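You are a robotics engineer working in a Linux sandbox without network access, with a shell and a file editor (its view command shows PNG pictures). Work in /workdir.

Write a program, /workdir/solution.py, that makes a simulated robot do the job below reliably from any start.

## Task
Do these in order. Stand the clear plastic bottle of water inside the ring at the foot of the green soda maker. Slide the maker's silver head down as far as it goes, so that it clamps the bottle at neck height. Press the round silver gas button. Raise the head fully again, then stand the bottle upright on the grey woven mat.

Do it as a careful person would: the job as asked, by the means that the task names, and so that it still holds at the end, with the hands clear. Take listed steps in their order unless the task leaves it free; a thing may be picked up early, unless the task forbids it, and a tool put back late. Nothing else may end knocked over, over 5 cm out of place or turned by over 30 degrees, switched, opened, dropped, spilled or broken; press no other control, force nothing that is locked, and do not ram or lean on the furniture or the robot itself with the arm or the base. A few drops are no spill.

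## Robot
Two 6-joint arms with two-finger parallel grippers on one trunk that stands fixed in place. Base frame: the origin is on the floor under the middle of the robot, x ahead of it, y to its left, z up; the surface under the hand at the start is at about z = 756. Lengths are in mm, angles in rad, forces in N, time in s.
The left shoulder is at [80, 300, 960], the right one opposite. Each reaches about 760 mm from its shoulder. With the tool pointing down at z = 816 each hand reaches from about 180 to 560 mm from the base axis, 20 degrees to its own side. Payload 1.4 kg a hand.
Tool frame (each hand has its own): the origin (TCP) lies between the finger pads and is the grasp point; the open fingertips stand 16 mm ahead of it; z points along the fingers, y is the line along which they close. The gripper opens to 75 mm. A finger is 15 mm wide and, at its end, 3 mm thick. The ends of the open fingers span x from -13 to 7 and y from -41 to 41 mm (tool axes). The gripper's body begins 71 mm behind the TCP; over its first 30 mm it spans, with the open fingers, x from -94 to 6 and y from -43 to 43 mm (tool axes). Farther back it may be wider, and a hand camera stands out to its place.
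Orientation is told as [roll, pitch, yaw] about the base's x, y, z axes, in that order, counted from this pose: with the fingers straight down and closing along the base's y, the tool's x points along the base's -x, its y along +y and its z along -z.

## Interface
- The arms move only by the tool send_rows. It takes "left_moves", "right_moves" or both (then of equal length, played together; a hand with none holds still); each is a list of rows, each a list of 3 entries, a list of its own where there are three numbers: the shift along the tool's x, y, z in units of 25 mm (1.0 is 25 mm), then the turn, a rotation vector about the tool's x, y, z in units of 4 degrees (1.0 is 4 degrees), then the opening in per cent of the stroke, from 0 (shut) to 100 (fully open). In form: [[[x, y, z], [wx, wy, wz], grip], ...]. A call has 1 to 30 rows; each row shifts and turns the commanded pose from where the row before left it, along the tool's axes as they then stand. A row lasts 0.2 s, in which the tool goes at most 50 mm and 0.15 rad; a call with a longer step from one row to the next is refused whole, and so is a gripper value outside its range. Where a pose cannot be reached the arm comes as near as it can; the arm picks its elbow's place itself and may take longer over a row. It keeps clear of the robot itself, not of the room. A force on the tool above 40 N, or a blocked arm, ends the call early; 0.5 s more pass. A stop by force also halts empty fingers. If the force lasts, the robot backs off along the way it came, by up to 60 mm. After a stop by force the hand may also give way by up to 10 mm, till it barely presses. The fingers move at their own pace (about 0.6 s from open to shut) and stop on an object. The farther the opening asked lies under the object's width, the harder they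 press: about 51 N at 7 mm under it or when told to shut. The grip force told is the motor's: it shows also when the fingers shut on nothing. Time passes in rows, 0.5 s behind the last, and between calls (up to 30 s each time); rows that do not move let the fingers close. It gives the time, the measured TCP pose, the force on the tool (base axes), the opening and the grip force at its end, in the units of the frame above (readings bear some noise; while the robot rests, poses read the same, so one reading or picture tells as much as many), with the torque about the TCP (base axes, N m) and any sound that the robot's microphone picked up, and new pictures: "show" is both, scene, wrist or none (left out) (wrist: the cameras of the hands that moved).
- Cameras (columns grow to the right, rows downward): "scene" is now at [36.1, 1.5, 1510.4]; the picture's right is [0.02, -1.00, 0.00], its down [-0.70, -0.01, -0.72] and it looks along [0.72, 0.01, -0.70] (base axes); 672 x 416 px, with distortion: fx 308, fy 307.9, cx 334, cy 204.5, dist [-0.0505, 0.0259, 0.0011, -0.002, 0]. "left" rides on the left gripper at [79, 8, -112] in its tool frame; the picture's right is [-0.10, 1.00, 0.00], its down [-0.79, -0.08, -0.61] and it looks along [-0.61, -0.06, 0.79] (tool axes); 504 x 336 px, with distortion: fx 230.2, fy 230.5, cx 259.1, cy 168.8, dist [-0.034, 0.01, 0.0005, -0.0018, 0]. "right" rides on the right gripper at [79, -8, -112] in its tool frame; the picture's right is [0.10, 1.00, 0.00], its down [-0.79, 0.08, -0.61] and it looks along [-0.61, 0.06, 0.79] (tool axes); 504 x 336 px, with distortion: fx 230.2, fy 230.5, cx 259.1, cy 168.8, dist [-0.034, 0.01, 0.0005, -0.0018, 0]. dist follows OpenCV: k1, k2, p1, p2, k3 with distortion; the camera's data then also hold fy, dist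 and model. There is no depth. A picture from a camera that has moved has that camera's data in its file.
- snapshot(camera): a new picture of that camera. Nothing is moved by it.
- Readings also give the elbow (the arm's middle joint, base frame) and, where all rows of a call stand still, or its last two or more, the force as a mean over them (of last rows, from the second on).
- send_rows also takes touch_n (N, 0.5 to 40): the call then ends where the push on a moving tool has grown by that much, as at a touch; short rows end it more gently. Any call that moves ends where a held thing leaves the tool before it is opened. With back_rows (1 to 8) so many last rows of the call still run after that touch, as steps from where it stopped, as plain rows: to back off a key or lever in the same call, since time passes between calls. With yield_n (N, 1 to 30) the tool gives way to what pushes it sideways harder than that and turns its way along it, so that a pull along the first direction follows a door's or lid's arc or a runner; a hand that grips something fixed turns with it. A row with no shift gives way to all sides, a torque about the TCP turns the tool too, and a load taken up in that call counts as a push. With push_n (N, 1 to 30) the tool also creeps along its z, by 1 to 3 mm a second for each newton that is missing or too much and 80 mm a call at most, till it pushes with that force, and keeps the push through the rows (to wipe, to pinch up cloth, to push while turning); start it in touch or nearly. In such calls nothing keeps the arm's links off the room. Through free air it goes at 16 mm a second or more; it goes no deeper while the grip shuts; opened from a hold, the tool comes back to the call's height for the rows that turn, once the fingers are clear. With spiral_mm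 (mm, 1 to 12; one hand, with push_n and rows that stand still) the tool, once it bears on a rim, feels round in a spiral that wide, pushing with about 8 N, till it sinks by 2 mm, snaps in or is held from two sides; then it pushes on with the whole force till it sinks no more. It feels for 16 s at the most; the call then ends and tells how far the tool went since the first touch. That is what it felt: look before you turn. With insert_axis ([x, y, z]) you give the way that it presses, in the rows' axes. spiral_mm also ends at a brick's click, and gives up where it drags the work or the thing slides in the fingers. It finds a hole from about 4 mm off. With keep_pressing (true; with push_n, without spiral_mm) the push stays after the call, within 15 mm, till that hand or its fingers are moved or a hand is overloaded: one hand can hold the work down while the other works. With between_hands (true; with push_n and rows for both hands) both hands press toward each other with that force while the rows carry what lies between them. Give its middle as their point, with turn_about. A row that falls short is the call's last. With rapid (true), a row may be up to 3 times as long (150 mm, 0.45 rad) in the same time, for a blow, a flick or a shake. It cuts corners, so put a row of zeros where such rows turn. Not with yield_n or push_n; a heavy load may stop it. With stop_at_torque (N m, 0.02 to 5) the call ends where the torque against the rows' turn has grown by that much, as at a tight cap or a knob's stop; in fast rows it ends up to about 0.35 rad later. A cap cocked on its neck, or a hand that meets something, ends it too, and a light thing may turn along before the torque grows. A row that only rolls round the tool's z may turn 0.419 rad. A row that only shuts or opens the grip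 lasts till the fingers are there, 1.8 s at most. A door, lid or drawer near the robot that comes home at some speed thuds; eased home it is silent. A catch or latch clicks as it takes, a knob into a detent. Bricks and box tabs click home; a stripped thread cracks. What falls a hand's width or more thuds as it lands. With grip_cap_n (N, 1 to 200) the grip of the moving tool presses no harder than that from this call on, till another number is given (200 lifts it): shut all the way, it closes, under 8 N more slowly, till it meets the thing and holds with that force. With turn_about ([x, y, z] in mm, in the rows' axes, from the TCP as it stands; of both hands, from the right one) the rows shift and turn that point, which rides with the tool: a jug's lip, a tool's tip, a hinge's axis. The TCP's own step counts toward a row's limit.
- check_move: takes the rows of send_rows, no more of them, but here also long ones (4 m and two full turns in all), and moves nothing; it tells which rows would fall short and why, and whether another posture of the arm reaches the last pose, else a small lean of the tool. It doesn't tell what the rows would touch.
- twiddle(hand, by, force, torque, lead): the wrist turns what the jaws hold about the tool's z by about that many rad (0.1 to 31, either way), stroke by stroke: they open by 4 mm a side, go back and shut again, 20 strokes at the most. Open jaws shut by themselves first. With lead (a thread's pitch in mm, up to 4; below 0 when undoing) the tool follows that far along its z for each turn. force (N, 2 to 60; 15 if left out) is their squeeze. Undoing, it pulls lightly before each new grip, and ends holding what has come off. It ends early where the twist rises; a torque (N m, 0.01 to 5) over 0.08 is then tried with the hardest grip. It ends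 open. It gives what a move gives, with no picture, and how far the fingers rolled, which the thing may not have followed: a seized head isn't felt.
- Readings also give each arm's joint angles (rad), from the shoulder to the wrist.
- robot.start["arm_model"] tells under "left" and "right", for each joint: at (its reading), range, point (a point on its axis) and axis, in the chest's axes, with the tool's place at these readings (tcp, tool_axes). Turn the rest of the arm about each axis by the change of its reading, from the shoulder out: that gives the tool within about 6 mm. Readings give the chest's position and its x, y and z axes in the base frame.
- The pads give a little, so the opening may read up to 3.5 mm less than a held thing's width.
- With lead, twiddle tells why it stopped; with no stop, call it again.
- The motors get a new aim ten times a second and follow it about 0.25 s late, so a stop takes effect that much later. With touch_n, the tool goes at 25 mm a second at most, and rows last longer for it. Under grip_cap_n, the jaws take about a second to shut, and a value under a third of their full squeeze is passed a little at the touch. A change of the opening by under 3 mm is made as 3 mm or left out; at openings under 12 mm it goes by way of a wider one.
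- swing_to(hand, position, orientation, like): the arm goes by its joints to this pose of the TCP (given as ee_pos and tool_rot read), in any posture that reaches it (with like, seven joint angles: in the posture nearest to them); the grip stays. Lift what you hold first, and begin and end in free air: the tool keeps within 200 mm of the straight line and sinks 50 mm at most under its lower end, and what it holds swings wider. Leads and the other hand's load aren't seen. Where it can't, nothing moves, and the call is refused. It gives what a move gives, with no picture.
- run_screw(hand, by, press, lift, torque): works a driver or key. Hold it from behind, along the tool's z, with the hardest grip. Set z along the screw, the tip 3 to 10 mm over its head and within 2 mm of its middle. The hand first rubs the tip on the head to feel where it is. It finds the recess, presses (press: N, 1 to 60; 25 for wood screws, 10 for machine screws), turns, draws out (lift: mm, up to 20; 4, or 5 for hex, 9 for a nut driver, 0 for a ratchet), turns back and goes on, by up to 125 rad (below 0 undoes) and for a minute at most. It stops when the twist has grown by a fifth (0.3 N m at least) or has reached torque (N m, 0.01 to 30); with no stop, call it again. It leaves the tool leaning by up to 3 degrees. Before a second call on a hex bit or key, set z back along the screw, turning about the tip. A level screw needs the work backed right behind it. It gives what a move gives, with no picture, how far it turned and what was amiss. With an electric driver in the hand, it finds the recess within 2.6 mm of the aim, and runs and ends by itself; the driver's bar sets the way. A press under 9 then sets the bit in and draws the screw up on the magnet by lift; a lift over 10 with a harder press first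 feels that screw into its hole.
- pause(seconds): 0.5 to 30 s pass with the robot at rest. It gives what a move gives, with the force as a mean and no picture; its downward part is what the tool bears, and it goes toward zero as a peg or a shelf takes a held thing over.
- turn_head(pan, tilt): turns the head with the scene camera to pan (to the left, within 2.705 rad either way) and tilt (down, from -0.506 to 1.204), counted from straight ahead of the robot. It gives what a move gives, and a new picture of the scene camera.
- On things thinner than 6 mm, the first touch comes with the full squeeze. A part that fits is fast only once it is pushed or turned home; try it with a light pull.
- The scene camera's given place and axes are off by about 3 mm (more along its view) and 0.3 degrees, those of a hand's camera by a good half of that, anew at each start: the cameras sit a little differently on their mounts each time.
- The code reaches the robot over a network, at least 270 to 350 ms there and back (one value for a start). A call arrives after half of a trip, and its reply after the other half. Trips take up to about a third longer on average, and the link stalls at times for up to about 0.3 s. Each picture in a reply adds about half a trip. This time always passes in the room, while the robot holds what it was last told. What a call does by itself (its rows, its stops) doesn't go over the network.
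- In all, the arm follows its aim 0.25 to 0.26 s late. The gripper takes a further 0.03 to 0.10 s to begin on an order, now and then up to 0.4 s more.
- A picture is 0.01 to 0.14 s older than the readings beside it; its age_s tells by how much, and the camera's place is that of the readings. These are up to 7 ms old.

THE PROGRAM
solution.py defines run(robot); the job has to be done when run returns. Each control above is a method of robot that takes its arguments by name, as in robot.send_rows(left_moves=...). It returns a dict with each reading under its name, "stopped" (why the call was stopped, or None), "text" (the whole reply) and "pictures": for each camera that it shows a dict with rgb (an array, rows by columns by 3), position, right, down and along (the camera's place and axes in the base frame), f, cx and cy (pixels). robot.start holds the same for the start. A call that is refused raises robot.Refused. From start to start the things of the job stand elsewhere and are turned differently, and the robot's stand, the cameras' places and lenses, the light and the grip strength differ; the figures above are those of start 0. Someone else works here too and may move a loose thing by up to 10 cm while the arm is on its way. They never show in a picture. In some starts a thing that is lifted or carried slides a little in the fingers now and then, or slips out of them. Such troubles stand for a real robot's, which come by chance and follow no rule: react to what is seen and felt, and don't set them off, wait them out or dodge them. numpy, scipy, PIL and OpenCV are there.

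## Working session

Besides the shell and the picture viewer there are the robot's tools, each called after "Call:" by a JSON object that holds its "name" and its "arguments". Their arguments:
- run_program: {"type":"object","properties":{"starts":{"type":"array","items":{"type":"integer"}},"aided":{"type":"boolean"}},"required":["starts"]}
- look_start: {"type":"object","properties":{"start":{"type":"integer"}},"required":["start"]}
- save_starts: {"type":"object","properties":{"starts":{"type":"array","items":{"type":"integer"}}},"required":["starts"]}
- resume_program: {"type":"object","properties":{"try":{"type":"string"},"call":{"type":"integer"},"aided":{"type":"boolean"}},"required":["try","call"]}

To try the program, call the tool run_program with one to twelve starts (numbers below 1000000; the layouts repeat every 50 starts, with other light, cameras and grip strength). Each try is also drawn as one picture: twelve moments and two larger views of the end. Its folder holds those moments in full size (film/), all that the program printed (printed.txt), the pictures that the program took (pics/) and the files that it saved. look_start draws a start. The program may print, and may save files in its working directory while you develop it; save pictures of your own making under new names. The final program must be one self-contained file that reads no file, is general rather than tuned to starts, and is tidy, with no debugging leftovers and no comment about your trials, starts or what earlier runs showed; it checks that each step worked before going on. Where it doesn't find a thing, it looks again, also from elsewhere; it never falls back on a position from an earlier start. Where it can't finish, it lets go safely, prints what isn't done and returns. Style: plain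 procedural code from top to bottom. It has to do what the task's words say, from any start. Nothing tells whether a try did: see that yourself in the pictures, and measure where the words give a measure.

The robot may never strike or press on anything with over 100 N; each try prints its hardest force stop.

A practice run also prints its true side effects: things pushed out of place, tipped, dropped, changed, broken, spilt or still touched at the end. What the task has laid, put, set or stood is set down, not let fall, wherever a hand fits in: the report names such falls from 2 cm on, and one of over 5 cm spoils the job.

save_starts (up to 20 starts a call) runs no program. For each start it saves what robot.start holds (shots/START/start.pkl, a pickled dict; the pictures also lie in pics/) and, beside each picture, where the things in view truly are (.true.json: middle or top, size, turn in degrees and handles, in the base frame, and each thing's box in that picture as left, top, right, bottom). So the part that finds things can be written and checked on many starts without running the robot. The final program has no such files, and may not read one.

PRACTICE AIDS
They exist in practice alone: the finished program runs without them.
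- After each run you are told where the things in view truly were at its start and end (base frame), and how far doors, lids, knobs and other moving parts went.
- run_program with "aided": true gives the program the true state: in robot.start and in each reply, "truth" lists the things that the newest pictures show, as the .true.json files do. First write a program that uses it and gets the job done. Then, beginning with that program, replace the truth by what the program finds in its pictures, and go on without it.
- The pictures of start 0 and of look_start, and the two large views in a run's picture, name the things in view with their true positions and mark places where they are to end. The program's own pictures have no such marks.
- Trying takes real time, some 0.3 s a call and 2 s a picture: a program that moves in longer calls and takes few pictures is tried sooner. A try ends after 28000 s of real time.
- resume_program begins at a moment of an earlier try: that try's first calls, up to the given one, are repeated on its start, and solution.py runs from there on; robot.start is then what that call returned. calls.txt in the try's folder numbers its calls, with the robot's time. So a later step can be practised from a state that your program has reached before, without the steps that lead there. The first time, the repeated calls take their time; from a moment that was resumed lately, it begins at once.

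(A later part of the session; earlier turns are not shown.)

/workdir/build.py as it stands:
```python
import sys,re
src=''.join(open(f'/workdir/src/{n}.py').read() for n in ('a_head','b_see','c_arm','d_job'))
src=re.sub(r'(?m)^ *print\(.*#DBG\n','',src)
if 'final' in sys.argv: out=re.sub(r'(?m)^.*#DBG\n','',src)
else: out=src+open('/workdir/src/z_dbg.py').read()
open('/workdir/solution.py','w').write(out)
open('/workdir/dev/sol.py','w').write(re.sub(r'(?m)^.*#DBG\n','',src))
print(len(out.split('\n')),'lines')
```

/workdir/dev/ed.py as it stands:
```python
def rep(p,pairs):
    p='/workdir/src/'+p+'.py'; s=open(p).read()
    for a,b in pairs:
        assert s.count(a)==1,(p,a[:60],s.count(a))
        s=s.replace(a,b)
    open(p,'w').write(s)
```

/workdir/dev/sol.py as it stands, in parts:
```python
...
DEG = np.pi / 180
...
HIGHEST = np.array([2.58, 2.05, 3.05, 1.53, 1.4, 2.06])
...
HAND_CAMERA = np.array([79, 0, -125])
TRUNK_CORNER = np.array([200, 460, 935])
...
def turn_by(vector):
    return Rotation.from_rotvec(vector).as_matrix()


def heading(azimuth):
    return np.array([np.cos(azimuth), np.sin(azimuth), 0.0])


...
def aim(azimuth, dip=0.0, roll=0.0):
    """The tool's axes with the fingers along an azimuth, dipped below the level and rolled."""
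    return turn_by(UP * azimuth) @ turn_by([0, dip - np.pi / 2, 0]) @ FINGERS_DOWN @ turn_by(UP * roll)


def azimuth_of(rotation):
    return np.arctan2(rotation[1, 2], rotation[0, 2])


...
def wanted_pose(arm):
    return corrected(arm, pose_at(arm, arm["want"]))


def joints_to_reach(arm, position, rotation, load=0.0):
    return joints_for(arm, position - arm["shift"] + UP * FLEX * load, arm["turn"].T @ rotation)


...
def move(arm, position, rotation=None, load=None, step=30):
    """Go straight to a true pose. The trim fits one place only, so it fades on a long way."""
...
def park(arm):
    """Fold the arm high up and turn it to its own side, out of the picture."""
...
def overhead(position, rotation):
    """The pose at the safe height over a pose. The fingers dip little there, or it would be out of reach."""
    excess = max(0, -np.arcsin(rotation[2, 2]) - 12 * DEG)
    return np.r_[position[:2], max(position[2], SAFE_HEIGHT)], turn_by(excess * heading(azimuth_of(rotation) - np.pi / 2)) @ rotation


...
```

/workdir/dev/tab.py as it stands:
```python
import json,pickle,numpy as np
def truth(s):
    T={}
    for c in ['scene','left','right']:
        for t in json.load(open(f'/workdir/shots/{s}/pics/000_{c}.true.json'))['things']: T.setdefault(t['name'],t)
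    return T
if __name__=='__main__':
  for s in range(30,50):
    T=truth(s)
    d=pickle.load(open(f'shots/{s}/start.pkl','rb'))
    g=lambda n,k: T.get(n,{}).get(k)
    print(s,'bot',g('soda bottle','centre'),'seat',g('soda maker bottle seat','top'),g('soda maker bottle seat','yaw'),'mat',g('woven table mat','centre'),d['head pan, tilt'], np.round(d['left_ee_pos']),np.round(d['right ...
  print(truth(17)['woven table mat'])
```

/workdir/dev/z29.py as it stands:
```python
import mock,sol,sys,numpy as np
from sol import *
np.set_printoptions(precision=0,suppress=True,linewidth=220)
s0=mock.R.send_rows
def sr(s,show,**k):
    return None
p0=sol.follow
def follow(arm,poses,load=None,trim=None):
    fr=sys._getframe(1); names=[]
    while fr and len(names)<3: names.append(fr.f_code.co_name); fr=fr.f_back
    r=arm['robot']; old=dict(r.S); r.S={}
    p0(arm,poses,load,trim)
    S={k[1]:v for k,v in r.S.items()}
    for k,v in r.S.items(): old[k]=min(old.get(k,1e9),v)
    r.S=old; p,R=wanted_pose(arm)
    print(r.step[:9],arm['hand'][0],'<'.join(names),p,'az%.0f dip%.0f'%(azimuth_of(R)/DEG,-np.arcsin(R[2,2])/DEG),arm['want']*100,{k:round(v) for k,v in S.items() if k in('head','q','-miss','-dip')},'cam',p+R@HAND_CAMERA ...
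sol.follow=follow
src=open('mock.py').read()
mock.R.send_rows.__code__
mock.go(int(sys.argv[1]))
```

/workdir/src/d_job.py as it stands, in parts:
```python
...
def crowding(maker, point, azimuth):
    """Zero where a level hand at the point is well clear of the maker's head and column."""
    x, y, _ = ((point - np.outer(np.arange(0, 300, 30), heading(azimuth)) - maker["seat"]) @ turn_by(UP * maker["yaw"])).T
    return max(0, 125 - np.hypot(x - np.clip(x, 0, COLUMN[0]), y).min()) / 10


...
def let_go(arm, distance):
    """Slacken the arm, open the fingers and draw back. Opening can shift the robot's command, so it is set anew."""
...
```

```bash
cd /workdir/dev; python z29.py 17 2>&1 | head -120
```

```text
bottle_in l move<home_in<face_maker [ 282.  313. 1121.] az0 dip10 [  20. -114.  238.   50.  -19.    3.] {'head': 70, 'q': 39, '-miss': 0, '-dip': 0} cam [ 145.  313. 1065.]
bottle_in l move<travel<take_bottle [ 282.  313. 1121.] az-0 dip10 [  20. -114.  238.   50.  -19.    3.] {'head': 70, 'q': 39, '-miss': 0, '-dip': 0} cam [ 145.  313. 1065.]
bottle_in l move<travel<take_bottle [ 375.   69. 1115.] az0 dip-2 [-100.  -24.  233.  -58.  100.    5.] {'head': 41, 'q': 40, '-miss': 0, '-dip': 0} cam [ 253.   69. 1032.]
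bottle_in l move<home_in<take_bottle [375.  69. 967.] az0 dip-2 [-100.   20.  265. -135.  100.    5.] {'head': 152, 'q': 18, '-miss': 0, '-dip': 0} cam [253.  69. 884.]
bottle_in l move<home_in<take_bottle [423.  69. 967.] az0 dip-2 [ -87.   28.  253. -130.   87.    4.] {'head': 156, 'q': 19, '-miss': 0, '-dip': 0} cam [301.  69. 884.]
bottle_in l move<take_bottle<bottle_into_ring [445.  69. 967.] az-0 dip-2 [ -82.   32.  247. -127.   82.    4.] {'head': 153, 'q': 24, '-miss': 0, '-dip': 0} cam [323.  69. 884.]
bottle_in l move<bear<take_bottle [445.  69. 981.] az0 dip-2 [ -82.   25.  246. -119.   82.    4.] {'head': 153, 'q': 27, '-miss': 0, '-dip': 0} cam [323.  69. 898.]
bottle_in l carry<bottle_into_ring<f [354. 185. 987.] az-15 dip-2 [-50. -55. 305. -96.  24.   1.] {'head': 78, 'q': 0, '-miss': -8, '-dip': 0} cam [236. 216. 904.]
bottle_in l move<bear<bottle_into_ring [ 350.  187. 1001.] az-15 dip-2 [-50. -69. 302. -79.  24.   1.] {'head': 74, 'q': 0, '-miss': 0, '-dip': 0} cam [232. 219. 918.]
bottle_in l move<bear<hover_over [ 350.  187. 1001.] az-15 dip-2 [-50. -69. 302. -79.  24.   1.] {'head': 74, 'q': 3, '-miss': 0, '-dip': 0} cam [232. 219. 918.]
bottle_in l move<bear<hover_over [ 397.  317. 1003.] az-15 dip-5 [  34.  -31.  295. -119.  -60.   -7.] {'head': 6, 'q': 1, '-miss': 0, '-dip': 0} cam [284. 347. 913.]
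bottle_in l move<touch_down<bottle_into_ring [397. 317. 989.] az-15 dip-5 [  34.  -20.  298. -132.  -60.   -7.] {'head': 10, 'q': 6, '-miss': 0, '-dip': 0} cam [284. 347. 899.]
bottle_in l move<touch_down<bottle_into_ring [397. 317. 989.] az-15 dip-5 [  34.  -18.  299. -135.  -60.   -7.] {'head': 19, 'q': 6, '-miss': 0, '-dip': 0} cam [284. 347. 899.]
bottle_in l move<back_off<let_go [ 302.  362. 1028.] az-15 dip-5 [  93.  -79.  305.  -95. -118.  -24.] {'head': 31, 'q': 0, '-miss': -43, '-dip': 0} cam [189. 392. 937.]
lower_hea l move<travel<lower_head [ 302.  362. 1146.] az-15 dip-5 [  93.  -92.  259.  -36. -118.  -24.] {'head': 52, 'q': 9, '-miss': 0, '-dip': 0} cam [ 189.  392. 1055.]
lower_hea l move<travel<lower_head [ 419.  320. 1146.] az-15 dip12 [ 28. -48. 210.  19. -53.  12.] {'head': 30, 'q': 36, '-miss': 0, '-dip': 0} cam [ 285.  356. 1095.]
lower_hea l move<lower_head<f [ 419.  320. 1116.] az-15 dip12 [ 28. -49. 223.   8. -53.  12.] {'head': 0, 'q': 82, '-miss': 0, '-dip': 0} cam [ 285.  356. 1065.]
lower_hea l move<lower_head<f [ 419.  320. 1146.] az-15 dip12 [ 28. -48. 210.  19. -53.  12.] {'head': 54, 'q': 86, '-miss': 0, '-dip': 0} cam [ 285.  356. 1095.]
lower_hea l move<back_off<lower_head [ 313.  349. 1146.] az-15 dip12 [ 70. -77. 218.  53. -93.  29.] {'head': 68, 'q': 47, '-miss': 0, '-dip': 0} cam [ 179.  384. 1095.]
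press_but l move<travel<press_button [ 313.  349. 1184.] az-15 dip12 [ 70. -71. 200.  64. -93.  29.] {'head': 108, 'q': 47, '-miss': 0, '-dip': 0} cam [ 179.  384. 1132.]
press_but l move<travel<press_button [ 389.  396. 1184.] az0 dip12 [ 50. -51. 196.  35. -49.  11.] {'head': 108, 'q': 56, '-miss': 0, '-dip': 0} cam [ 251.  396. 1132.]
press_but l move<press_button<f [ 389.  396. 1184.] az0 dip12 [ 50. -51. 196.  35. -49.  11.] {'head': 108, 'q': 91, '-miss': 0, '-dip': 0} cam [ 251.  396. 1132.]
press_but l move<press_button<f [ 479.  396. 1184.] az0 dip12 [ 35. -21. 178.  22. -34.   8.] {'head': 61, 'q': 93, '-miss': 0, '-dip': 0} cam [ 341.  396. 1132.]
press_but l move<press_button<f [ 479.  396. 1164.] az0 dip12 [ 35. -22. 188.  14. -34.   8.] {'head': 43, 'q': 106, '-miss': 0, '-dip': 0} cam [ 341.  396. 1112.]
press_but l move<press_button<f [ 479.  396. 1164.] az0 dip12 [ 35. -23. 189.  13. -34.   8.] {'head': 43, 'q': 106, '-miss': 0, '-dip': 0} cam [ 341.  396. 1112.]
press_but l move<press_button<f [ 479.  396. 1188.] az0 dip12 [ 35. -20. 176.  24. -34.   8.] {'head': 48, 'q': 106, '-miss': 0, '-dip': 0} cam [ 341.  396. 1137.]
press_but l move<back_off<press_button [ 279.  396. 1188.] az0 dip12 [ 97. -76. 198.  71. -94.  30.] {'head': 69, 'q': 46, '-miss': 0, '-dip': 0} cam [ 141.  396. 1137.]
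raise_hea r move<home_in<face_maker [ 389.  185. 1063.] az80 dip10 [ 83.  42. 159. -24.  56. -11.] {'head': 70, 'q': 84, '-miss': 0, '-dip': 0} cam [ 366.   50. 1007.]
raise_hea r move<travel<steady_maker [ 389.  185. 1115.] az80 dip10 [ 83.  40. 141.  -4.  56. -11.] {'head': 74, 'q': 84, '-miss': 0, '-dip': 0} cam [ 366.   50. 1059.]
raise_hea r move<travel<steady_maker [ 388.  119. 1115.] az80 dip12 [ 63.  33. 164. -11.  74. 137.] {'head': 92, 'q': 66, '-miss': 0, '-dip': 0} cam [ 289.   12. 1141.]
raise_hea r move<home_in<steady_maker [388. 119. 988.] az80 dip18 [ 64.  48. 185. -34.  71. 129.] {'head': 126, 'q': 66, '-miss': 0, '-dip': 0} cam [ 290.   16. 1026.]
raise_hea r move<steady_maker<sm [396. 163. 829.] az80 dip35 [ 74.  88. 159. -17.  53. 115.] {'head': 127, 'q': 71, '-miss': 0, '-dip': 0} cam [300.  76. 900.]
raise_hea r move<steady_maker<sm [410. 242. 809.] az80 dip35 [ 83. 116. 112.  -1.  46. 122.] {'head': 128, 'q': 67, '-miss': 0, '-dip': 0} cam [314. 155. 880.]
raise_hea r move<steady_maker<sm [410. 242. 789.] az80 dip35 [ 83. 121. 111.  -5.  46. 122.] {'head': 131, 'q': 66, '-miss': 0, '-dip': 0} cam [314. 155. 860.]
raise_hea l move<home_in<raise_head [ 309.  374. 1026.] az-10 dip5 [ 100.  -54.  289.  -55. -117. -136.] {'head': 55, 'q': 16, '-miss': 0, '-dip': 0} cam [ 172.  318. 1037.]
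raise_hea l move<home_in<raise_head [ 353.  366. 1026.] az-10 dip5 [  79.  -39.  285.  -74.  -96. -145.] {'head': 23, 'q': 17, '-miss': 0, '-dip': 0} cam [ 217.  310. 1037.]
raise_hea l move<raise_head<f [ 417.  355. 1026.] az-10 dip5 [  56.  -16.  271.  -87.  -73. -149.] {'head': 17, 'q': 22, '-miss': 0, '-dip': 0} cam [ 281.  299. 1037.]
raise_hea l move<raise_head<f [ 417.  355. 1041.] az-10 dip5 [  56.  -21.  268.  -78.  -73. -149.] {'head': 2, 'q': 34, '-miss': 0, '-dip': 0} cam [ 281.  299. 1052.]
raise_hea l move<raise_head<f [ 417.  355. 1087.] az-10 dip5 [  56.  -34.  255.  -52.  -73. -149.] {'head': -10, 'q': 41, '-miss': 0, '-dip': 0} cam [ 281.  299. 1098.]
raise_hea l move<back_off<raise_head [ 299.  376. 1087.] az-10 dip5 [ 106.  -71.  268.  -14. -122. -133.] {'head': 14, 'q': 18, '-miss': 0, '-dip': 0} cam [ 162.  319. 1098.]
raise_hea r move<raise_head<f [410. 242. 844.] az80 dip35 [ 83. 109. 111.   6.  46. 122.] {'head': 147, 'q': 66, '-miss': 0, '-dip': 0} cam [314. 155. 915.]
raise_hea r move<back_off<withdraw [391. 134. 844.] az80 dip35 [ 70.  78. 172. -18.  56. 112.] {'head': 153, 'q': 75, '-miss': 0, '-dip': 0} cam [295.  47. 915.]
raise_hea r move<withdraw<raise_head [ 391.  134. 1115.] az80 dip12 [ 66.  37. 159. -10.  72. 138.] {'head': 111, 'q': 68, '-miss': 0, '-dip': 0} cam [ 292.   27. 1141.]
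bottle_on l move<travel<take_bottle [ 299.  376. 1115.] az-10 dip5 [ 106.  -72.  257.   -2. -122. -133.] {'head': 67, 'q': 18, '-miss': 0, '-dip': 0} cam [ 162.  319. 1126.]
bottle_on l move<travel<take_bottle [ 301.  333. 1115.] az-10 dip12 [ 59. -95. 236.  45. -74.  20.] {'head': 53, 'q': 19, '-miss': 0, '-dip': 0} cam [ 164.  357. 1064.]
bottle_on l move<home_in<take_bottle [301. 333. 988.] az-10 dip12 [  59. -111.  289.    7.  -74.   20.] {'head': 50, 'q': 16, '-miss': 0, '-dip': 0} cam [164. 357. 936.]
bottle_on l move<home_in<take_bottle [387. 317. 988.] az-10 dip12 [ 25. -57. 279. -42. -41.   9.] {'head': 16, 'q': 16, '-miss': 0, '-dip': 0} cam [251. 341. 936.]
bottle_on l move<take_bottle<bottle_onto_mat [409. 314. 987.] az-10 dip12 [ 20. -45. 274. -50. -37.   8.] {'head': 2, 'q': 27, '-miss': 0, '-dip': 0} cam [272. 338. 936.]
bottle_on l move<bear<take_bottle [ 371.  320. 1005.] az-10 dip2 [ 32. -68. 293. -66. -49.   1.] {'head': -2, 'q': 11, '-miss': 0, '-dip': 0} cam [246. 342. 929.]
bottle_on l move<bear<lift_out [ 341.  356. 1005.] az-10 dip2 [ 62. -77. 295. -58. -80.   3.] {'head': 20, 'q': 9, '-miss': 0, '-dip': 0} cam [216. 378. 929.]
bottle_on l move<bear<lift_out [ 319.  421. 1001.] az-10 dip12 [  94.  -59.  267.   -5. -107.   40.] {'head': 44, 'q': 12, '-miss': 0, '-dip': 0} cam [182. 445. 950.]
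bottle_on l move<bear<lift_out [319. 421. 981.] az-10 dip12 [  94.  -56.  274.  -16. -107.   40.] {'head': 88, 'q': 31, '-miss': 0, '-dip': 0} cam [182. 445. 930.]
bottle_on l carry<bottle_onto_mat<f [257. 535. 981.] az20 dip12 [129. -51. 275. -31. -92.  28.] {'head': 104, 'q': 29, '-miss': 0, '-dip': 0} cam [127. 488. 930.]
bottle_on l move<bear<bottle_onto_mat [257. 535. 981.] az20 dip12 [129. -51. 275. -31. -92.  28.] {'head': 204, 'q': 30, '-miss': 0, '-dip': 0} cam [127. 488. 930.]
bottle_on l move<touch_down<bottle_onto_mat [257. 535. 970.] az20 dip12 [129. -48. 278. -38. -92.  28.] {'head': 204, 'q': 26, '-miss': 0, '-dip': 0} cam [127. 488. 919.]
bottle_on l move<touch_down<bottle_onto_mat [257. 535. 971.] az20 dip12 [129. -47. 279. -40. -92.  28.] {'head': 204, 'q': 26, '-miss': 0, '-dip': 0} cam [127. 488. 919.]
bottle_on l move<back_off<let_go [201. 515. 971.] az20 dip12 [ 160.  -63.  278.    2. -119.   56.] {'head': 198, 'q': 21, '-miss': 0, '-dip': 0} cam [ 70. 468. 919.]
bottle_on l move<back_off<withdraw [172. 505. 971.] az20 dip12 [ 178.  -59.  268.   49. -132.   99.] {'head': 222, 'q': 8, '-miss': 0, '-dip': 0} cam [ 42. 458. 919.]
bottle_on l move<withdraw<bottle_onto_mat [ 172.  505. 1115.] az20 dip12 [ 178.  -58.  209.  106. -132.   99.] {'head': 217, 'q': 8, '-miss': 0, '-dip': 0} cam [  42.  458. 1064.]
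17 [412. 313.] 128c 40p 253s L4.9 L0.0/-15/12 L0.0/0/12 L2.0/-10/5 H1/80/35 L10.8 in113 bottl:q=0 bottl:told=0 bottl:-miss=-43 lower:told=0 bottl:head=-2 
```

```bash
cd /workdir; cp -r src src_v5; cd dev; python mock.py > /tmp/mock_before.txt 2>&1; cat > /tmp/e1.py <<'EOF'
from ed import rep
rep('c_arm',[
('''def strain(arm, position, rotation, load=0.0, shove=0.0):''',
'''def cramping(position, rotation):
    """How far the hand's camera comes into the room that the robot keeps free round its trunk."""
    return (TRUNK_CORNER - abs(position + rotation @ HAND_CAMERA)).min()


def strain(arm, position, rotation, load=0.0, shove=0.0):'''),
('''    cramped = (TRUNK_CORNER - abs(position + rotation @ HAND_CAMERA)).min()
''',''),
('''    return 30 * max(0, 0.15 - room) + 200 * max(0, 0.03 - room) + (missed + max(0, cramped, outstretched)) / 3 + blocked''',
'''    stiff = 30 * max(0, 0.15 - room) + 200 * max(0, 0.03 - room)
    return stiff + blocked + (missed + max(0, cramping(position, rotation), outstretched)) / 3'''),
('''Each joint is led by its friction. Where the wrist can't bend far enough, the fingers dip."""''',
 '''Each joint is led by its friction. Where the arm can't fold far enough or nears the trunk, the fingers dip."""'''),
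('''            want = joints_to_reach(arm, position, turn_by(across * dip) @ rotation, load)
''','''            dipped = turn_by(across * dip) @ rotation
            want = joints_to_reach(arm, position, dipped, load)
'''),
('''            if (abs(told) < HIGHEST)[3:].all():''','''            if (np.abs([want, told]) < HIGHEST - 0.01)[:, 2:].all() and cramping(position, dipped) < 0:'''),
('''"the wrist can't bend that far"''','''"the arm can't fold that far"'''),
('''def withdraw(arm, distance):
    """Draw the hand back, then up, and park it."""
    back_off(arm, distance)
    move(arm, *overhead(*wanted_pose(arm)))
    park(arm)


def back_off(arm, distance):
    position, rotation = wanted_pose(arm)
    move(arm, position - distance * heading(azimuth_of(rotation)), load=0.0, step=15)
''','''def back_off(arm, distance):
    position, rotation = wanted_pose(arm)
    move(arm, position - distance * heading(azimuth_of(rotation)), load=0.0, step=15)


def withdraw(arm):
    move(arm, *overhead(*wanted_pose(arm)))
    park(arm)
'''),
])
rep('d_job',[
('''    withdraw(arm, 80 if crowding(maker, wanted_pose(arm)[0], azimuth) else 0)
''','''    back_off(arm, 80 if crowding(maker, wanted_pose(arm)[0], azimuth) else 0)
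    withdraw(arm)
'''),
('''        withdraw(helper, 110)
''','''        back_off(helper, 110)
        withdraw(helper)
'''),
('''    let_go(arm, 60)
    world["bottle"] = spot
    withdraw(arm, 30)
''','''    let_go(arm, 70)
    world["bottle"] = spot
    withdraw(arm)
'''),
('''            rotation = aim(azimuth, dip + extra * DEG, roll * arm["side"])
            reach = strain(arm, point, rotation, load, shove) + strain(arm, point - back * heading(azimuth), rotation)
''','''            rotation, dipped = (aim(azimuth, dip + more * DEG, roll * arm["side"]) for more in (extra, extra + 10))
            stand_off = point - back * heading(azimuth)
            reach = min(strain(arm, stand_off, rotation), strain(arm, stand_off, dipped) + 1) + strain(arm, point, rotation, load, shove)
'''),
])
EOF
PYTHONPATH=. python /tmp/e1.py; cd ..; python build.py; cd dev; python z29.py 17 2>&1 | grep -v "^raise\|^press\|^lower"
```

```text
1232 lines
bottle_in l move<home_in<face_maker [ 282.  313. 1121.] az0 dip10 [  20. -114.  238.   50.  -19.    3.] {'head': 70, 'q': 39, '-miss': 0, '-dip': 0} cam [ 145.  313. 1065.]
bottle_in l move<travel<take_bottle [ 282.  313. 1121.] az-0 dip10 [  20. -114.  238.   50.  -19.    3.] {'head': 70, 'q': 39, '-miss': 0, '-dip': 0} cam [ 145.  313. 1065.]
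bottle_in l move<travel<take_bottle [ 375.   69. 1115.] az0 dip-2 [-100.  -24.  233.  -58.  100.    5.] {'head': 41, 'q': 40, '-miss': 0, '-dip': 0} cam [ 253.   69. 1032.]
bottle_in l move<home_in<take_bottle [375.  69. 967.] az0 dip-2 [-100.   20.  265. -135.  100.    5.] {'head': 152, 'q': 18, '-miss': 0, '-dip': 0} cam [253.  69. 884.]
bottle_in l move<home_in<take_bottle [423.  69. 967.] az0 dip-2 [ -87.   28.  253. -130.   87.    4.] {'head': 156, 'q': 19, '-miss': 0, '-dip': 0} cam [301.  69. 884.]
bottle_in l move<take_bottle<bottle_into_ring [445.  69. 967.] az-0 dip-2 [ -82.   32.  247. -127.   82.    4.] {'head': 153, 'q': 24, '-miss': 0, '-dip': 0} cam [323.  69. 884.]
bottle_in l move<bear<take_bottle [445.  69. 981.] az0 dip-2 [ -82.   25.  246. -119.   82.    4.] {'head': 153, 'q': 27, '-miss': 0, '-dip': 0} cam [323.  69. 898.]
bottle_in l carry<bottle_into_ring<f [350. 187. 981.] az-15 dip1 [-50. -63. 304. -82.  23.  -0.] {'head': 78, 'q': 0, '-miss': 0, '-dip': -3} cam [228. 220. 905.]
bottle_in l move<bear<bottle_into_ring [ 350.  187. 1001.] az-15 dip-2 [-50. -69. 302. -79.  24.   1.] {'head': 74, 'q': 1, '-miss': 0, '-dip': 0} cam [232. 219. 918.]
bottle_in l move<bear<hover_over [ 350.  187. 1001.] az-15 dip-2 [-50. -69. 302. -79.  24.   1.] {'head': 74, 'q': 3, '-miss': 0, '-dip': 0} cam [232. 219. 918.]
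bottle_in l move<bear<hover_over [ 397.  317. 1003.] az-15 dip-6 [  34.  -31.  295. -119.  -60.   -7.] {'head': 6, 'q': 1, '-miss': 0, '-dip': 0} cam [284. 347. 913.]
bottle_in l move<touch_down<bottle_into_ring [397. 317. 989.] az-15 dip-5 [  34.  -20.  298. -132.  -60.   -7.] {'head': 10, 'q': 6, '-miss': 0, '-dip': 0} cam [284. 347. 899.]
bottle_in l move<touch_down<bottle_into_ring [397. 317. 989.] az-15 dip-5 [  34.  -18.  299. -135.  -60.   -7.] {'head': 19, 'q': 6, '-miss': 0, '-dip': 0} cam [284. 347. 899.]
bottle_in l move<back_off<let_go [290. 346. 989.] az-15 dip11 [  81. -100.  285.   13. -104.   35.] {'head': 31, 'q': 0, '-miss': 0, '-dip': -17} cam [157. 381. 937.]
bottle_on l move<travel<take_bottle [ 299.  376. 1115.] az-10 dip5 [ 106.  -72.  257.   -2. -122. -133.] {'head': 67, 'q': 18, '-miss': 0, '-dip': 0} cam [ 162.  319. 1126.]
bottle_on l move<travel<take_bottle [ 301.  333. 1115.] az-10 dip2 [  66. -108.  255.   15.  -84.    4.] {'head': 53, 'q': 19, '-miss': 0, '-dip': 0} cam [ 175.  355. 1040.]
bottle_on l move<home_in<take_bottle [301. 333. 988.] az-10 dip12 [  59. -111.  289.    7.  -74.   20.] {'head': 52, 'q': 0, '-miss': 0, '-dip': -10} cam [164. 357. 936.]
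bottle_on l move<home_in<take_bottle [387. 317. 988.] az-10 dip2 [ 27. -48. 295. -86. -45.   2.] {'head': 24, 'q': 9, '-miss': 0, '-dip': 0} cam [262. 340. 913.]
bottle_on l move<take_bottle<bottle_onto_mat [409. 314. 988.] az-10 dip2 [ 22. -35. 289. -93. -40.   1.] {'head': 12, 'q': 11, '-miss': 0, '-dip': 0} cam [283. 336. 913.]
bottle_on l move<bear<take_bottle [ 389.  317. 1004.] az-10 dip-4 [  28.  -47.  297. -100.  -45.   -3.] {'head': 5, 'q': 7, '-miss': 0, '-dip': 0} cam [271. 338. 917.]
bottle_on l move<bear<lift_out [ 359.  353. 1004.] az-10 dip-3 [ 55. -56. 301. -96. -73.  -5.] {'head': 12, 'q': 3, '-miss': 0, '-dip': 0} cam [241. 374. 917.]
bottle_on l move<bear<lift_out [ 319.  421. 1002.] az-10 dip6 [  98.  -58.  279.  -38. -114.   23.] {'head': 35, 'q': 4, '-miss': 0, '-dip': -4} cam [188. 444. 936.]
bottle_on l move<bear<lift_out [319. 421. 982.] az-10 dip14 [  93.  -56.  270.   -7. -105.   45.] {'head': 88, 'q': 11, '-miss': 0, '-dip': -12} cam [181. 445. 935.]
bottle_on l carry<bottle_onto_mat<f [257. 535. 981.] az20 dip2 [ 134.  -38.  292.  -90. -100.    5.] {'head': 134, 'q': 1, '-miss': 0, '-dip': 0} cam [137. 492. 907.]
bottle_on l move<bear<bottle_onto_mat [257. 535. 981.] az20 dip2 [ 134.  -38.  292.  -90. -100.    5.] {'head': 205, 'q': 13, '-miss': 0, '-dip': 0} cam [137. 492. 907.]
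bottle_on l move<touch_down<bottle_onto_mat [257. 535. 970.] az20 dip2 [ 134.  -32.  294.  -99. -100.    5.] {'head': 206, 'q': 10, '-miss': 0, '-dip': 0} cam [137. 492. 896.]
bottle_on l move<touch_down<bottle_onto_mat [257. 535. 970.] az20 dip2 [ 134.  -30.  295. -101. -100.    5.] {'head': 209, 'q': 10, '-miss': 0, '-dip': 0} cam [137. 492. 896.]
bottle_on l move<back_off<let_go [191. 511. 970.] az20 dip2 [ 172.  -54.  300.  -71. -138.   18.] {'head': 200, 'q': 2, '-miss': 0, '-dip': 0} cam [ 71. 468. 896.]
bottle_on l move<withdraw<bottle_onto_mat [ 191.  511. 1115.] az20 dip2 [ 172.  -78.  247.    6. -138.   18.] {'head': 208, 'q': 2, '-miss': 0, '-dip': 0} cam [  71.  468. 1040.]
17 [412. 313.] 127c 40p 252s L4.9 L0.0/-15/12 L0.0/0/12 L2.0/-10/5 H1/80/35 L9.7 in113 bottl:q=0 bottl:-dip=-17 bottl:head=5 bottl:q=0 bottl:-dip=-12 
```

```bash
cd /workdir/dev; cat > /tmp/e1.py <<'EOF'
from ed import rep
rep('d_job',[
('''    return [(abs(off) / 40, foot - 140 * heading(azimuth + off * DEG))
            for off in (0, -40, 40, -80, 80) if np.cos(azimuth + off * DEG - maker["yaw"]) > np.cos(112 * DEG)]''',
'''    return [(abs(off) / 40, foot - 140 * heading(azimuth + off * DEG)) for off in sorted(range(-80, 81, 20), key=abs)
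            if np.cos(azimuth + off * DEG - maker["yaw"]) > np.cos(117 * DEG)]'''),
])
EOF
PYTHONPATH=. python /tmp/e1.py; cd ..; python build.py; cd dev; python z29.py 17 2>&1 | grep -v "^raise\|^press\|^lower" | tail -22; python mock.py > /tmp/mock_after.txt 2>&1; cat /tmp/mock_after.txt; diff /tmp/mock_before.txt /tmp/mock_after.txt | grep -c '^>'
```

```text
1232 lines
bottle_in l move<bear<bottle_into_ring [ 350.  187. 1001.] az-15 dip-2 [-50. -69. 302. -79.  24.   1.] {'head': 74, 'q': 1, '-miss': 0, '-dip': 0} cam [232. 219. 918.]
bottle_in l move<bear<hover_over [ 350.  187. 1001.] az-15 dip-2 [-50. -69. 302. -79.  24.   1.] {'head': 74, 'q': 3, '-miss': 0, '-dip': 0} cam [232. 219. 918.]
bottle_in l move<bear<hover_over [ 397.  317. 1003.] az-15 dip-6 [  34.  -31.  295. -119.  -60.   -7.] {'head': 6, 'q': 1, '-miss': 0, '-dip': 0} cam [284. 347. 913.]
bottle_in l move<touch_down<bottle_into_ring [397. 317. 989.] az-15 dip-5 [  34.  -20.  298. -132.  -60.   -7.] {'head': 10, 'q': 6, '-miss': 0, '-dip': 0} cam [284. 347. 899.]
bottle_in l move<touch_down<bottle_into_ring [397. 317. 989.] az-15 dip-5 [  34.  -18.  299. -135.  -60.   -7.] {'head': 19, 'q': 6, '-miss': 0, '-dip': 0} cam [284. 347. 899.]
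bottle_in l move<back_off<let_go [290. 346. 989.] az-15 dip11 [  81. -100.  285.   13. -104.   35.] {'head': 31, 'q': 0, '-miss': 0, '-dip': -17} cam [157. 381. 937.]
bottle_on l move<travel<take_bottle [ 299.  376. 1115.] az-10 dip5 [ 106.  -72.  257.   -2. -122. -133.] {'head': 67, 'q': 18, '-miss': 0, '-dip': 0} cam [ 162.  319. 1126.]
bottle_on l move<travel<take_bottle [ 301.  333. 1115.] az-10 dip2 [  66. -108.  255.   15.  -84.    4.] {'head': 53, 'q': 19, '-miss': 0, '-dip': 0} cam [ 175.  355. 1040.]
bottle_on l move<home_in<take_bottle [301. 333. 988.] az-10 dip12 [  59. -111.  289.    7.  -74.   20.] {'head': 52, 'q': 0, '-miss': 0, '-dip': -10} cam [164. 357. 936.]
bottle_on l move<home_in<take_bottle [387. 317. 988.] az-10 dip2 [ 27. -48. 295. -86. -45.   2.] {'head': 24, 'q': 9, '-miss': 0, '-dip': 0} cam [262. 340. 913.]
bottle_on l move<take_bottle<bottle_onto_mat [409. 314. 988.] az-10 dip2 [ 22. -35. 289. -93. -40.   1.] {'head': 12, 'q': 11, '-miss': 0, '-dip': 0} cam [283. 336. 913.]
bottle_on l move<bear<take_bottle [ 389.  317. 1004.] az-10 dip-4 [  28.  -47.  297. -100.  -45.   -3.] {'head': 5, 'q': 7, '-miss': 0, '-dip': 0} cam [271. 338. 917.]
bottle_on l move<bear<lift_out [ 373.  361. 1004.] az-10 dip-3 [  55.  -44.  296. -104.  -72.   -5.] {'head': 11, 'q': 7, '-miss': 0, '-dip': 0} cam [255. 382. 917.]
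bottle_on l move<bear<lift_out [ 361.  445. 1001.] az-10 dip2 [  90.  -27.  274.  -83. -107.    6.] {'head': 29, 'q': 10, '-miss': 0, '-dip': 0} cam [235. 467. 927.]
bottle_on l move<bear<lift_out [361. 445. 981.] az-10 dip2 [  90.  -18.  279.  -97. -107.    6.] {'head': 80, 'q': 25, '-miss': 0, '-dip': 0} cam [235. 467. 907.]
bottle_on l carry<bottle_onto_mat<f [257. 535. 981.] az20 dip2 [ 134.  -38.  292.  -90. -100.    5.] {'head': 97, 'q': 13, '-miss': 0, '-dip': 0} cam [137. 492. 907.]
bottle_on l move<bear<bottle_onto_mat [257. 535. 981.] az20 dip2 [ 134.  -38.  292.  -90. -100.    5.] {'head': 205, 'q': 13, '-miss': 0, '-dip': 0} cam [137. 492. 907.]
bottle_on l move<touch_down<bottle_onto_mat [257. 535. 970.] az20 dip2 [ 134.  -32.  294.  -99. -100.    5.] {'head': 206, 'q': 10, '-miss': 0, '-dip': 0} cam [137. 492. 896.]
bottle_on l move<touch_down<bottle_onto_mat [257. 535. 970.] az20 dip2 [ 134.  -30.  295. -101. -100.    5.] {'head': 209, 'q': 10, '-miss': 0, '-dip': 0} cam [137. 492. 896.]
bottle_on l move<back_off<let_go [191. 511. 970.] az20 dip2 [ 172.  -54.  300.  -71. -138.   18.] {'head': 200, 'q': 2, '-miss': 0, '-dip': 0} cam [ 71. 468. 896.]
bottle_on l move<withdraw<bottle_onto_mat [ 191.  511. 1115.] az20 dip2 [ 172.  -78.  247.    6. -138.   18.] {'head': 208, 'q': 2, '-miss': 0, '-dip': 0} cam [  71.  468. 1040.]
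17 [412. 313.] 127c 40p 251s L4.9 L0.0/-15/12 L0.0/0/12 L2.0/-10/5 H1/80/35 L8.1 in113 bottl:q=0 bottl:-dip=-17 bottl:head=5 bottl:q=0 bottl:-dip=-10 
0 [512. -70.] 129c 40p 256s R1.6 R0.0/60/12 R0.0/45/12 R2.9/55/-1 H1/-55/35 L1.8 in153 
1 [ 512. -120.] 129c 40p 254s R1.0 R0.0/60/12 R0.0/45/12 R2.1/55/-1 H1/-55/35 L2.9 in162 
2 [512. -70.] 129c 40p 254s R2.4 R0.0/60/12 R0.0/45/12 R2.9/55/-1 H1/-55/35 L1.8 in153 bottl:q=0 bottl:-dip=-3 
3 [562. -20.] 129c 40p 255s R1.4 R0.0/60/12 R1.6/35/6 R4.9/60/-5 H1/-55/35 L1.3 in160 press:-lag=-73 
4 [ 512. -120.] 129c 40p 254s R1.2 R0.0/60/12 R0.0/45/12 R2.1/55/-1 H1/-55/35 L2.9 in162 
5 [512. -70.] 129c 40p 255s R2.5 R0.0/60/12 R0.0/45/12 R2.9/55/-1 H1/-55/35 L1.8 in153 bottl:q=1 
6 [512. -70.] 129c 40p 256s R2.1 R0.0/60/12 R0.0/45/12 R2.9/55/-1 H1/-55/35 L1.8 in153 surve:bot=1 
7 [512. -70.] 129c 40p 255s R1.7 R0.0/60/12 R0.0/45/12 R2.9/55/-1 H1/-55/35 L1.8 in153 
8 [512. -20.] 129c 40p 256s R3.0 R0.0/60/12 R0.0/45/12 R3.7/65/-3 H1/-55/35 L1.6 in162 raise:col=17 
9 [562. -70.] 129c 40p 256s R1.8 R0.0/60/12 R0.8/35/10 R4.1/60/-5 H1/-55/35 L2.3 in155 
10 [512. -20.] 129c 40p 255s R1.6 R0.0/60/12 R0.0/45/12 R3.7/65/-3 H1/-55/35 L1.5 in162 raise:col=17 
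11 [ 562. -120.] 129c 40p 256s R1.0 R0.0/60/12 R0.4/35/12 R3.6/55/-3 H1/-55/35 L3.4 in160 
12 [562. -70.] 129c 40p 254s R1.2 R0.0/60/12 R0.8/35/10 R4.1/60/-5 H1/-55/35 L2.3 in155 
13 [512. -70.] 129c 40p 256s R2.5 R0.0/60/12 R0.0/45/12 R2.9/55/-1 H1/-55/35 L1.8 in153 surve:bot=0 
14 [512. -20.] 129c 40p 255s R2.6 R0.0/60/12 R0.0/45/12 R3.7/65/-3 H1/-55/35 L1.6 in162 bottl:q=0 bottl:-dip=-3 raise:col=17 
15 [562. -70.] 129c 40p 254s R1.4 R0.0/60/12 R0.8/35/10 R4.1/60/-5 H1/-55/35 L2.3 in155 
16 [562. -70.] 129c 40p 255s R1.4 R0.0/60/12 R0.8/35/10 R4.1/60/-5 H1/-55/35 L2.3 in155 
17 [412. 313.] 127c 40p 251s L4.9 L0.0/-15/12 L0.0/0/12 L2.0/-10/5 H1/80/35 L8.1 in113 bottl:q=0 bottl:-dip=-17 bottl:head=5 bottl:q=0 bottl:-dip=-10 
18 [562. -70.] 129c 40p 256s R1.5 R0.0/60/12 R0.8/35/10 R4.0/60/-5 H1/-55/35 L2.3 in155 
19 [ 512. -120.] 129c 40p 256s R1.6 R0.0/60/12 R0.0/45/12 R2.1/55/-1 H1/-55/35 L2.9 in162 
20 [512. -70.] 129c 40p 255s R1.5 R0.0/60/12 R0.0/45/12 R2.9/55/-1 H1/-55/35 L1.8 in153 
21 [512. -70.] 129c 40p 256s R2.7 R0.0/60/12 R0.0/45/12 R2.9/55/-1 H1/-55/35 L1.8 in153 surve:bot=0 bottl:q=3 
22 [512. -70.] 129c 40p 256s R1.9 R0.0/60/12 R0.0/45/12 R2.9/55/-1 H1/-55/35 L1.8 in153 
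23 [562. -70.] 129c 40p 255s R1.4 R0.0/60/12 R0.8/35/10 R4.1/60/-5 H1/-55/35 L2.3 in155 
24 [512. -70.] 129c 40p 255s R2.3 R0.0/60/12 R0.0/45/12 R2.9/55/-1 H1/-55/35 L1.8 in153 bottl:q=4 
25 [512. -70.] 129c 40p 255s R1.5 R0.0/60/12 R0.0/45/12 R2.9/55/-1 H1/-55/35 L1.8 in153 
26 [512. -70.] 129c 40p 254s R2.1 R0.0/60/12 R0.0/45/12 R2.9/55/-1 H1/-55/35 L1.8 in153 
27 [562. -70.] 129c 40p 255s R1.0 R0.0/60/12 R0.8/35/10 R4.1/60/-5 H1/-55/35 L2.3 in155 
28 [512. -20.] 129c 40p 256s R1.8 R0.0/60/12 R0.0/45/12 R3.7/65/-3 H1/-55/35 L1.6 in162 raise:col=17 
29 [ 562. -120.] 129c 40p 255s R1.4 R0.0/60/12 R0.4/35/12 R3.6/55/-3 H1/-55/35 L3.4 in160 
30 [562. -70.] 129c 40p 254s R1.0 R0.0/60/12 R0.8/35/10 R4.0/60/-5 H1/-55/35 L2.3 in155 
31 [ 512. -120.] 129c 40p 255s R1.2 R0.0/60/12 R0.0/45/12 R2.1/55/-1 H1/-55/35 L2.9 in162 surve:bot=8 
32 [512. -70.] 129c 40p 255s R3.1 R0.0/60/12 R0.0/45/12 R2.9/55/-1 H1/-55/35 L1.8 in153 bottl:q=2 
33 [512. -20.] 129c 40p 255s R2.2 R0.0/60/12 R0.0/45/12 R3.7/65/-3 H1/-55/35 L1.6 in162 raise:col=17 
34 [562. -70.] 129c 40p 256s R1.8 R0.0/60/12 R0.8/35/10 R4.1/60/-5 H1/-55/35 L2.3 in155 
35 [512. -70.] 129c 40p 256s R2.5 R0.0/60/12 R0.0/45/12 R2.9/55/-1 H1/-55/35 L1.8 in153 surve:bot=0 
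36 [ 512. -120.] 129c 40p 257s R2.0 R0.0/60/12 R0.0/45/12 R2.1/55/-1 H1/-55/35 L2.9 in162 
37 [512. -20.] 129c 40p 255s R1.2 R0.0/60/12 R0.0/45/12 R3.7/65/-3 H1/-55/35 L1.6 in162 raise:col=17 
38 [562. -70.] 129c 40p 256s R2.0 R0.0/60/12 R0.8/35/10 R4.1/60/-5 H1/-55/35 L2.3 in155 
39 [ 562. -120.] 129c 40p 255s R1.2 R0.0/60/12 R0.4/35/12 R3.6/55/-3 H1/-55/35 L3.4 in160 
40 [562. -20.] 129c 40p 255s R1.8 R0.0/60/12 R1.6/35/6 R4.9/60/-5 H1/-55/35 L1.3 in160 press:-lag=-73 
41 [ 512. -120.] 129c 40p 255s R1.4 R0.0/60/12 R0.0/45/12 R2.1/55/-1 H1/-55/35 L2.9 in162 
42 [512. -20.] 129c 40p 257s R3.6 R0.0/60/12 R0.0/45/12 R3.7/65/-3 H1/-55/35 L1.6 in162 bottl:q=-1 bottl:-dip=-2 raise:col=17 
43 [512. -70.] 129c 40p 257s R2.9 R0.0/60/12 R0.0/45/12 R2.9/55/-1 H1/-55/35 L1.8 in153 surve:bot=0 
44 [512. -70.] 129c 40p 255s R1.7 R0.0/60/12 R0.0/45/12 R2.9/55/-1 H1/-55/35 L1.8 in153 
45 [ 512. -120.] 129c 40p 256s R4.2 R0.0/60/12 R0.0/45/12 R2.1/55/-1 H1/-55/35 L2.9 in162 surve:bot=2 bottl:q=-3 bottl:-dip=-3 
46 [512. -70.] 129c 40p 255s R1.5 R0.0/60/12 R0.0/45/12 R2.9/55/-1 H1/-55/35 L1.8 in153 
47 [562. -70.] 129c 40p 254s R1.4 R0.0/60/12 R0.8/35/10 R4.0/60/-5 H1/-55/35 L2.3 in155 
48 [512. -70.] 129c 40p 257s R2.5 R0.0/60/12 R0.0/45/12 R2.9/55/-1 H1/-55/35 L1.8 in153 surve:bot=0 
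49 [ 512. -120.] 129c 40p 255s R1.2 R0.0/60/12 R0.0/45/12 R2.1/55/-1 H1/-55/35 L2.9 in162 
50
```

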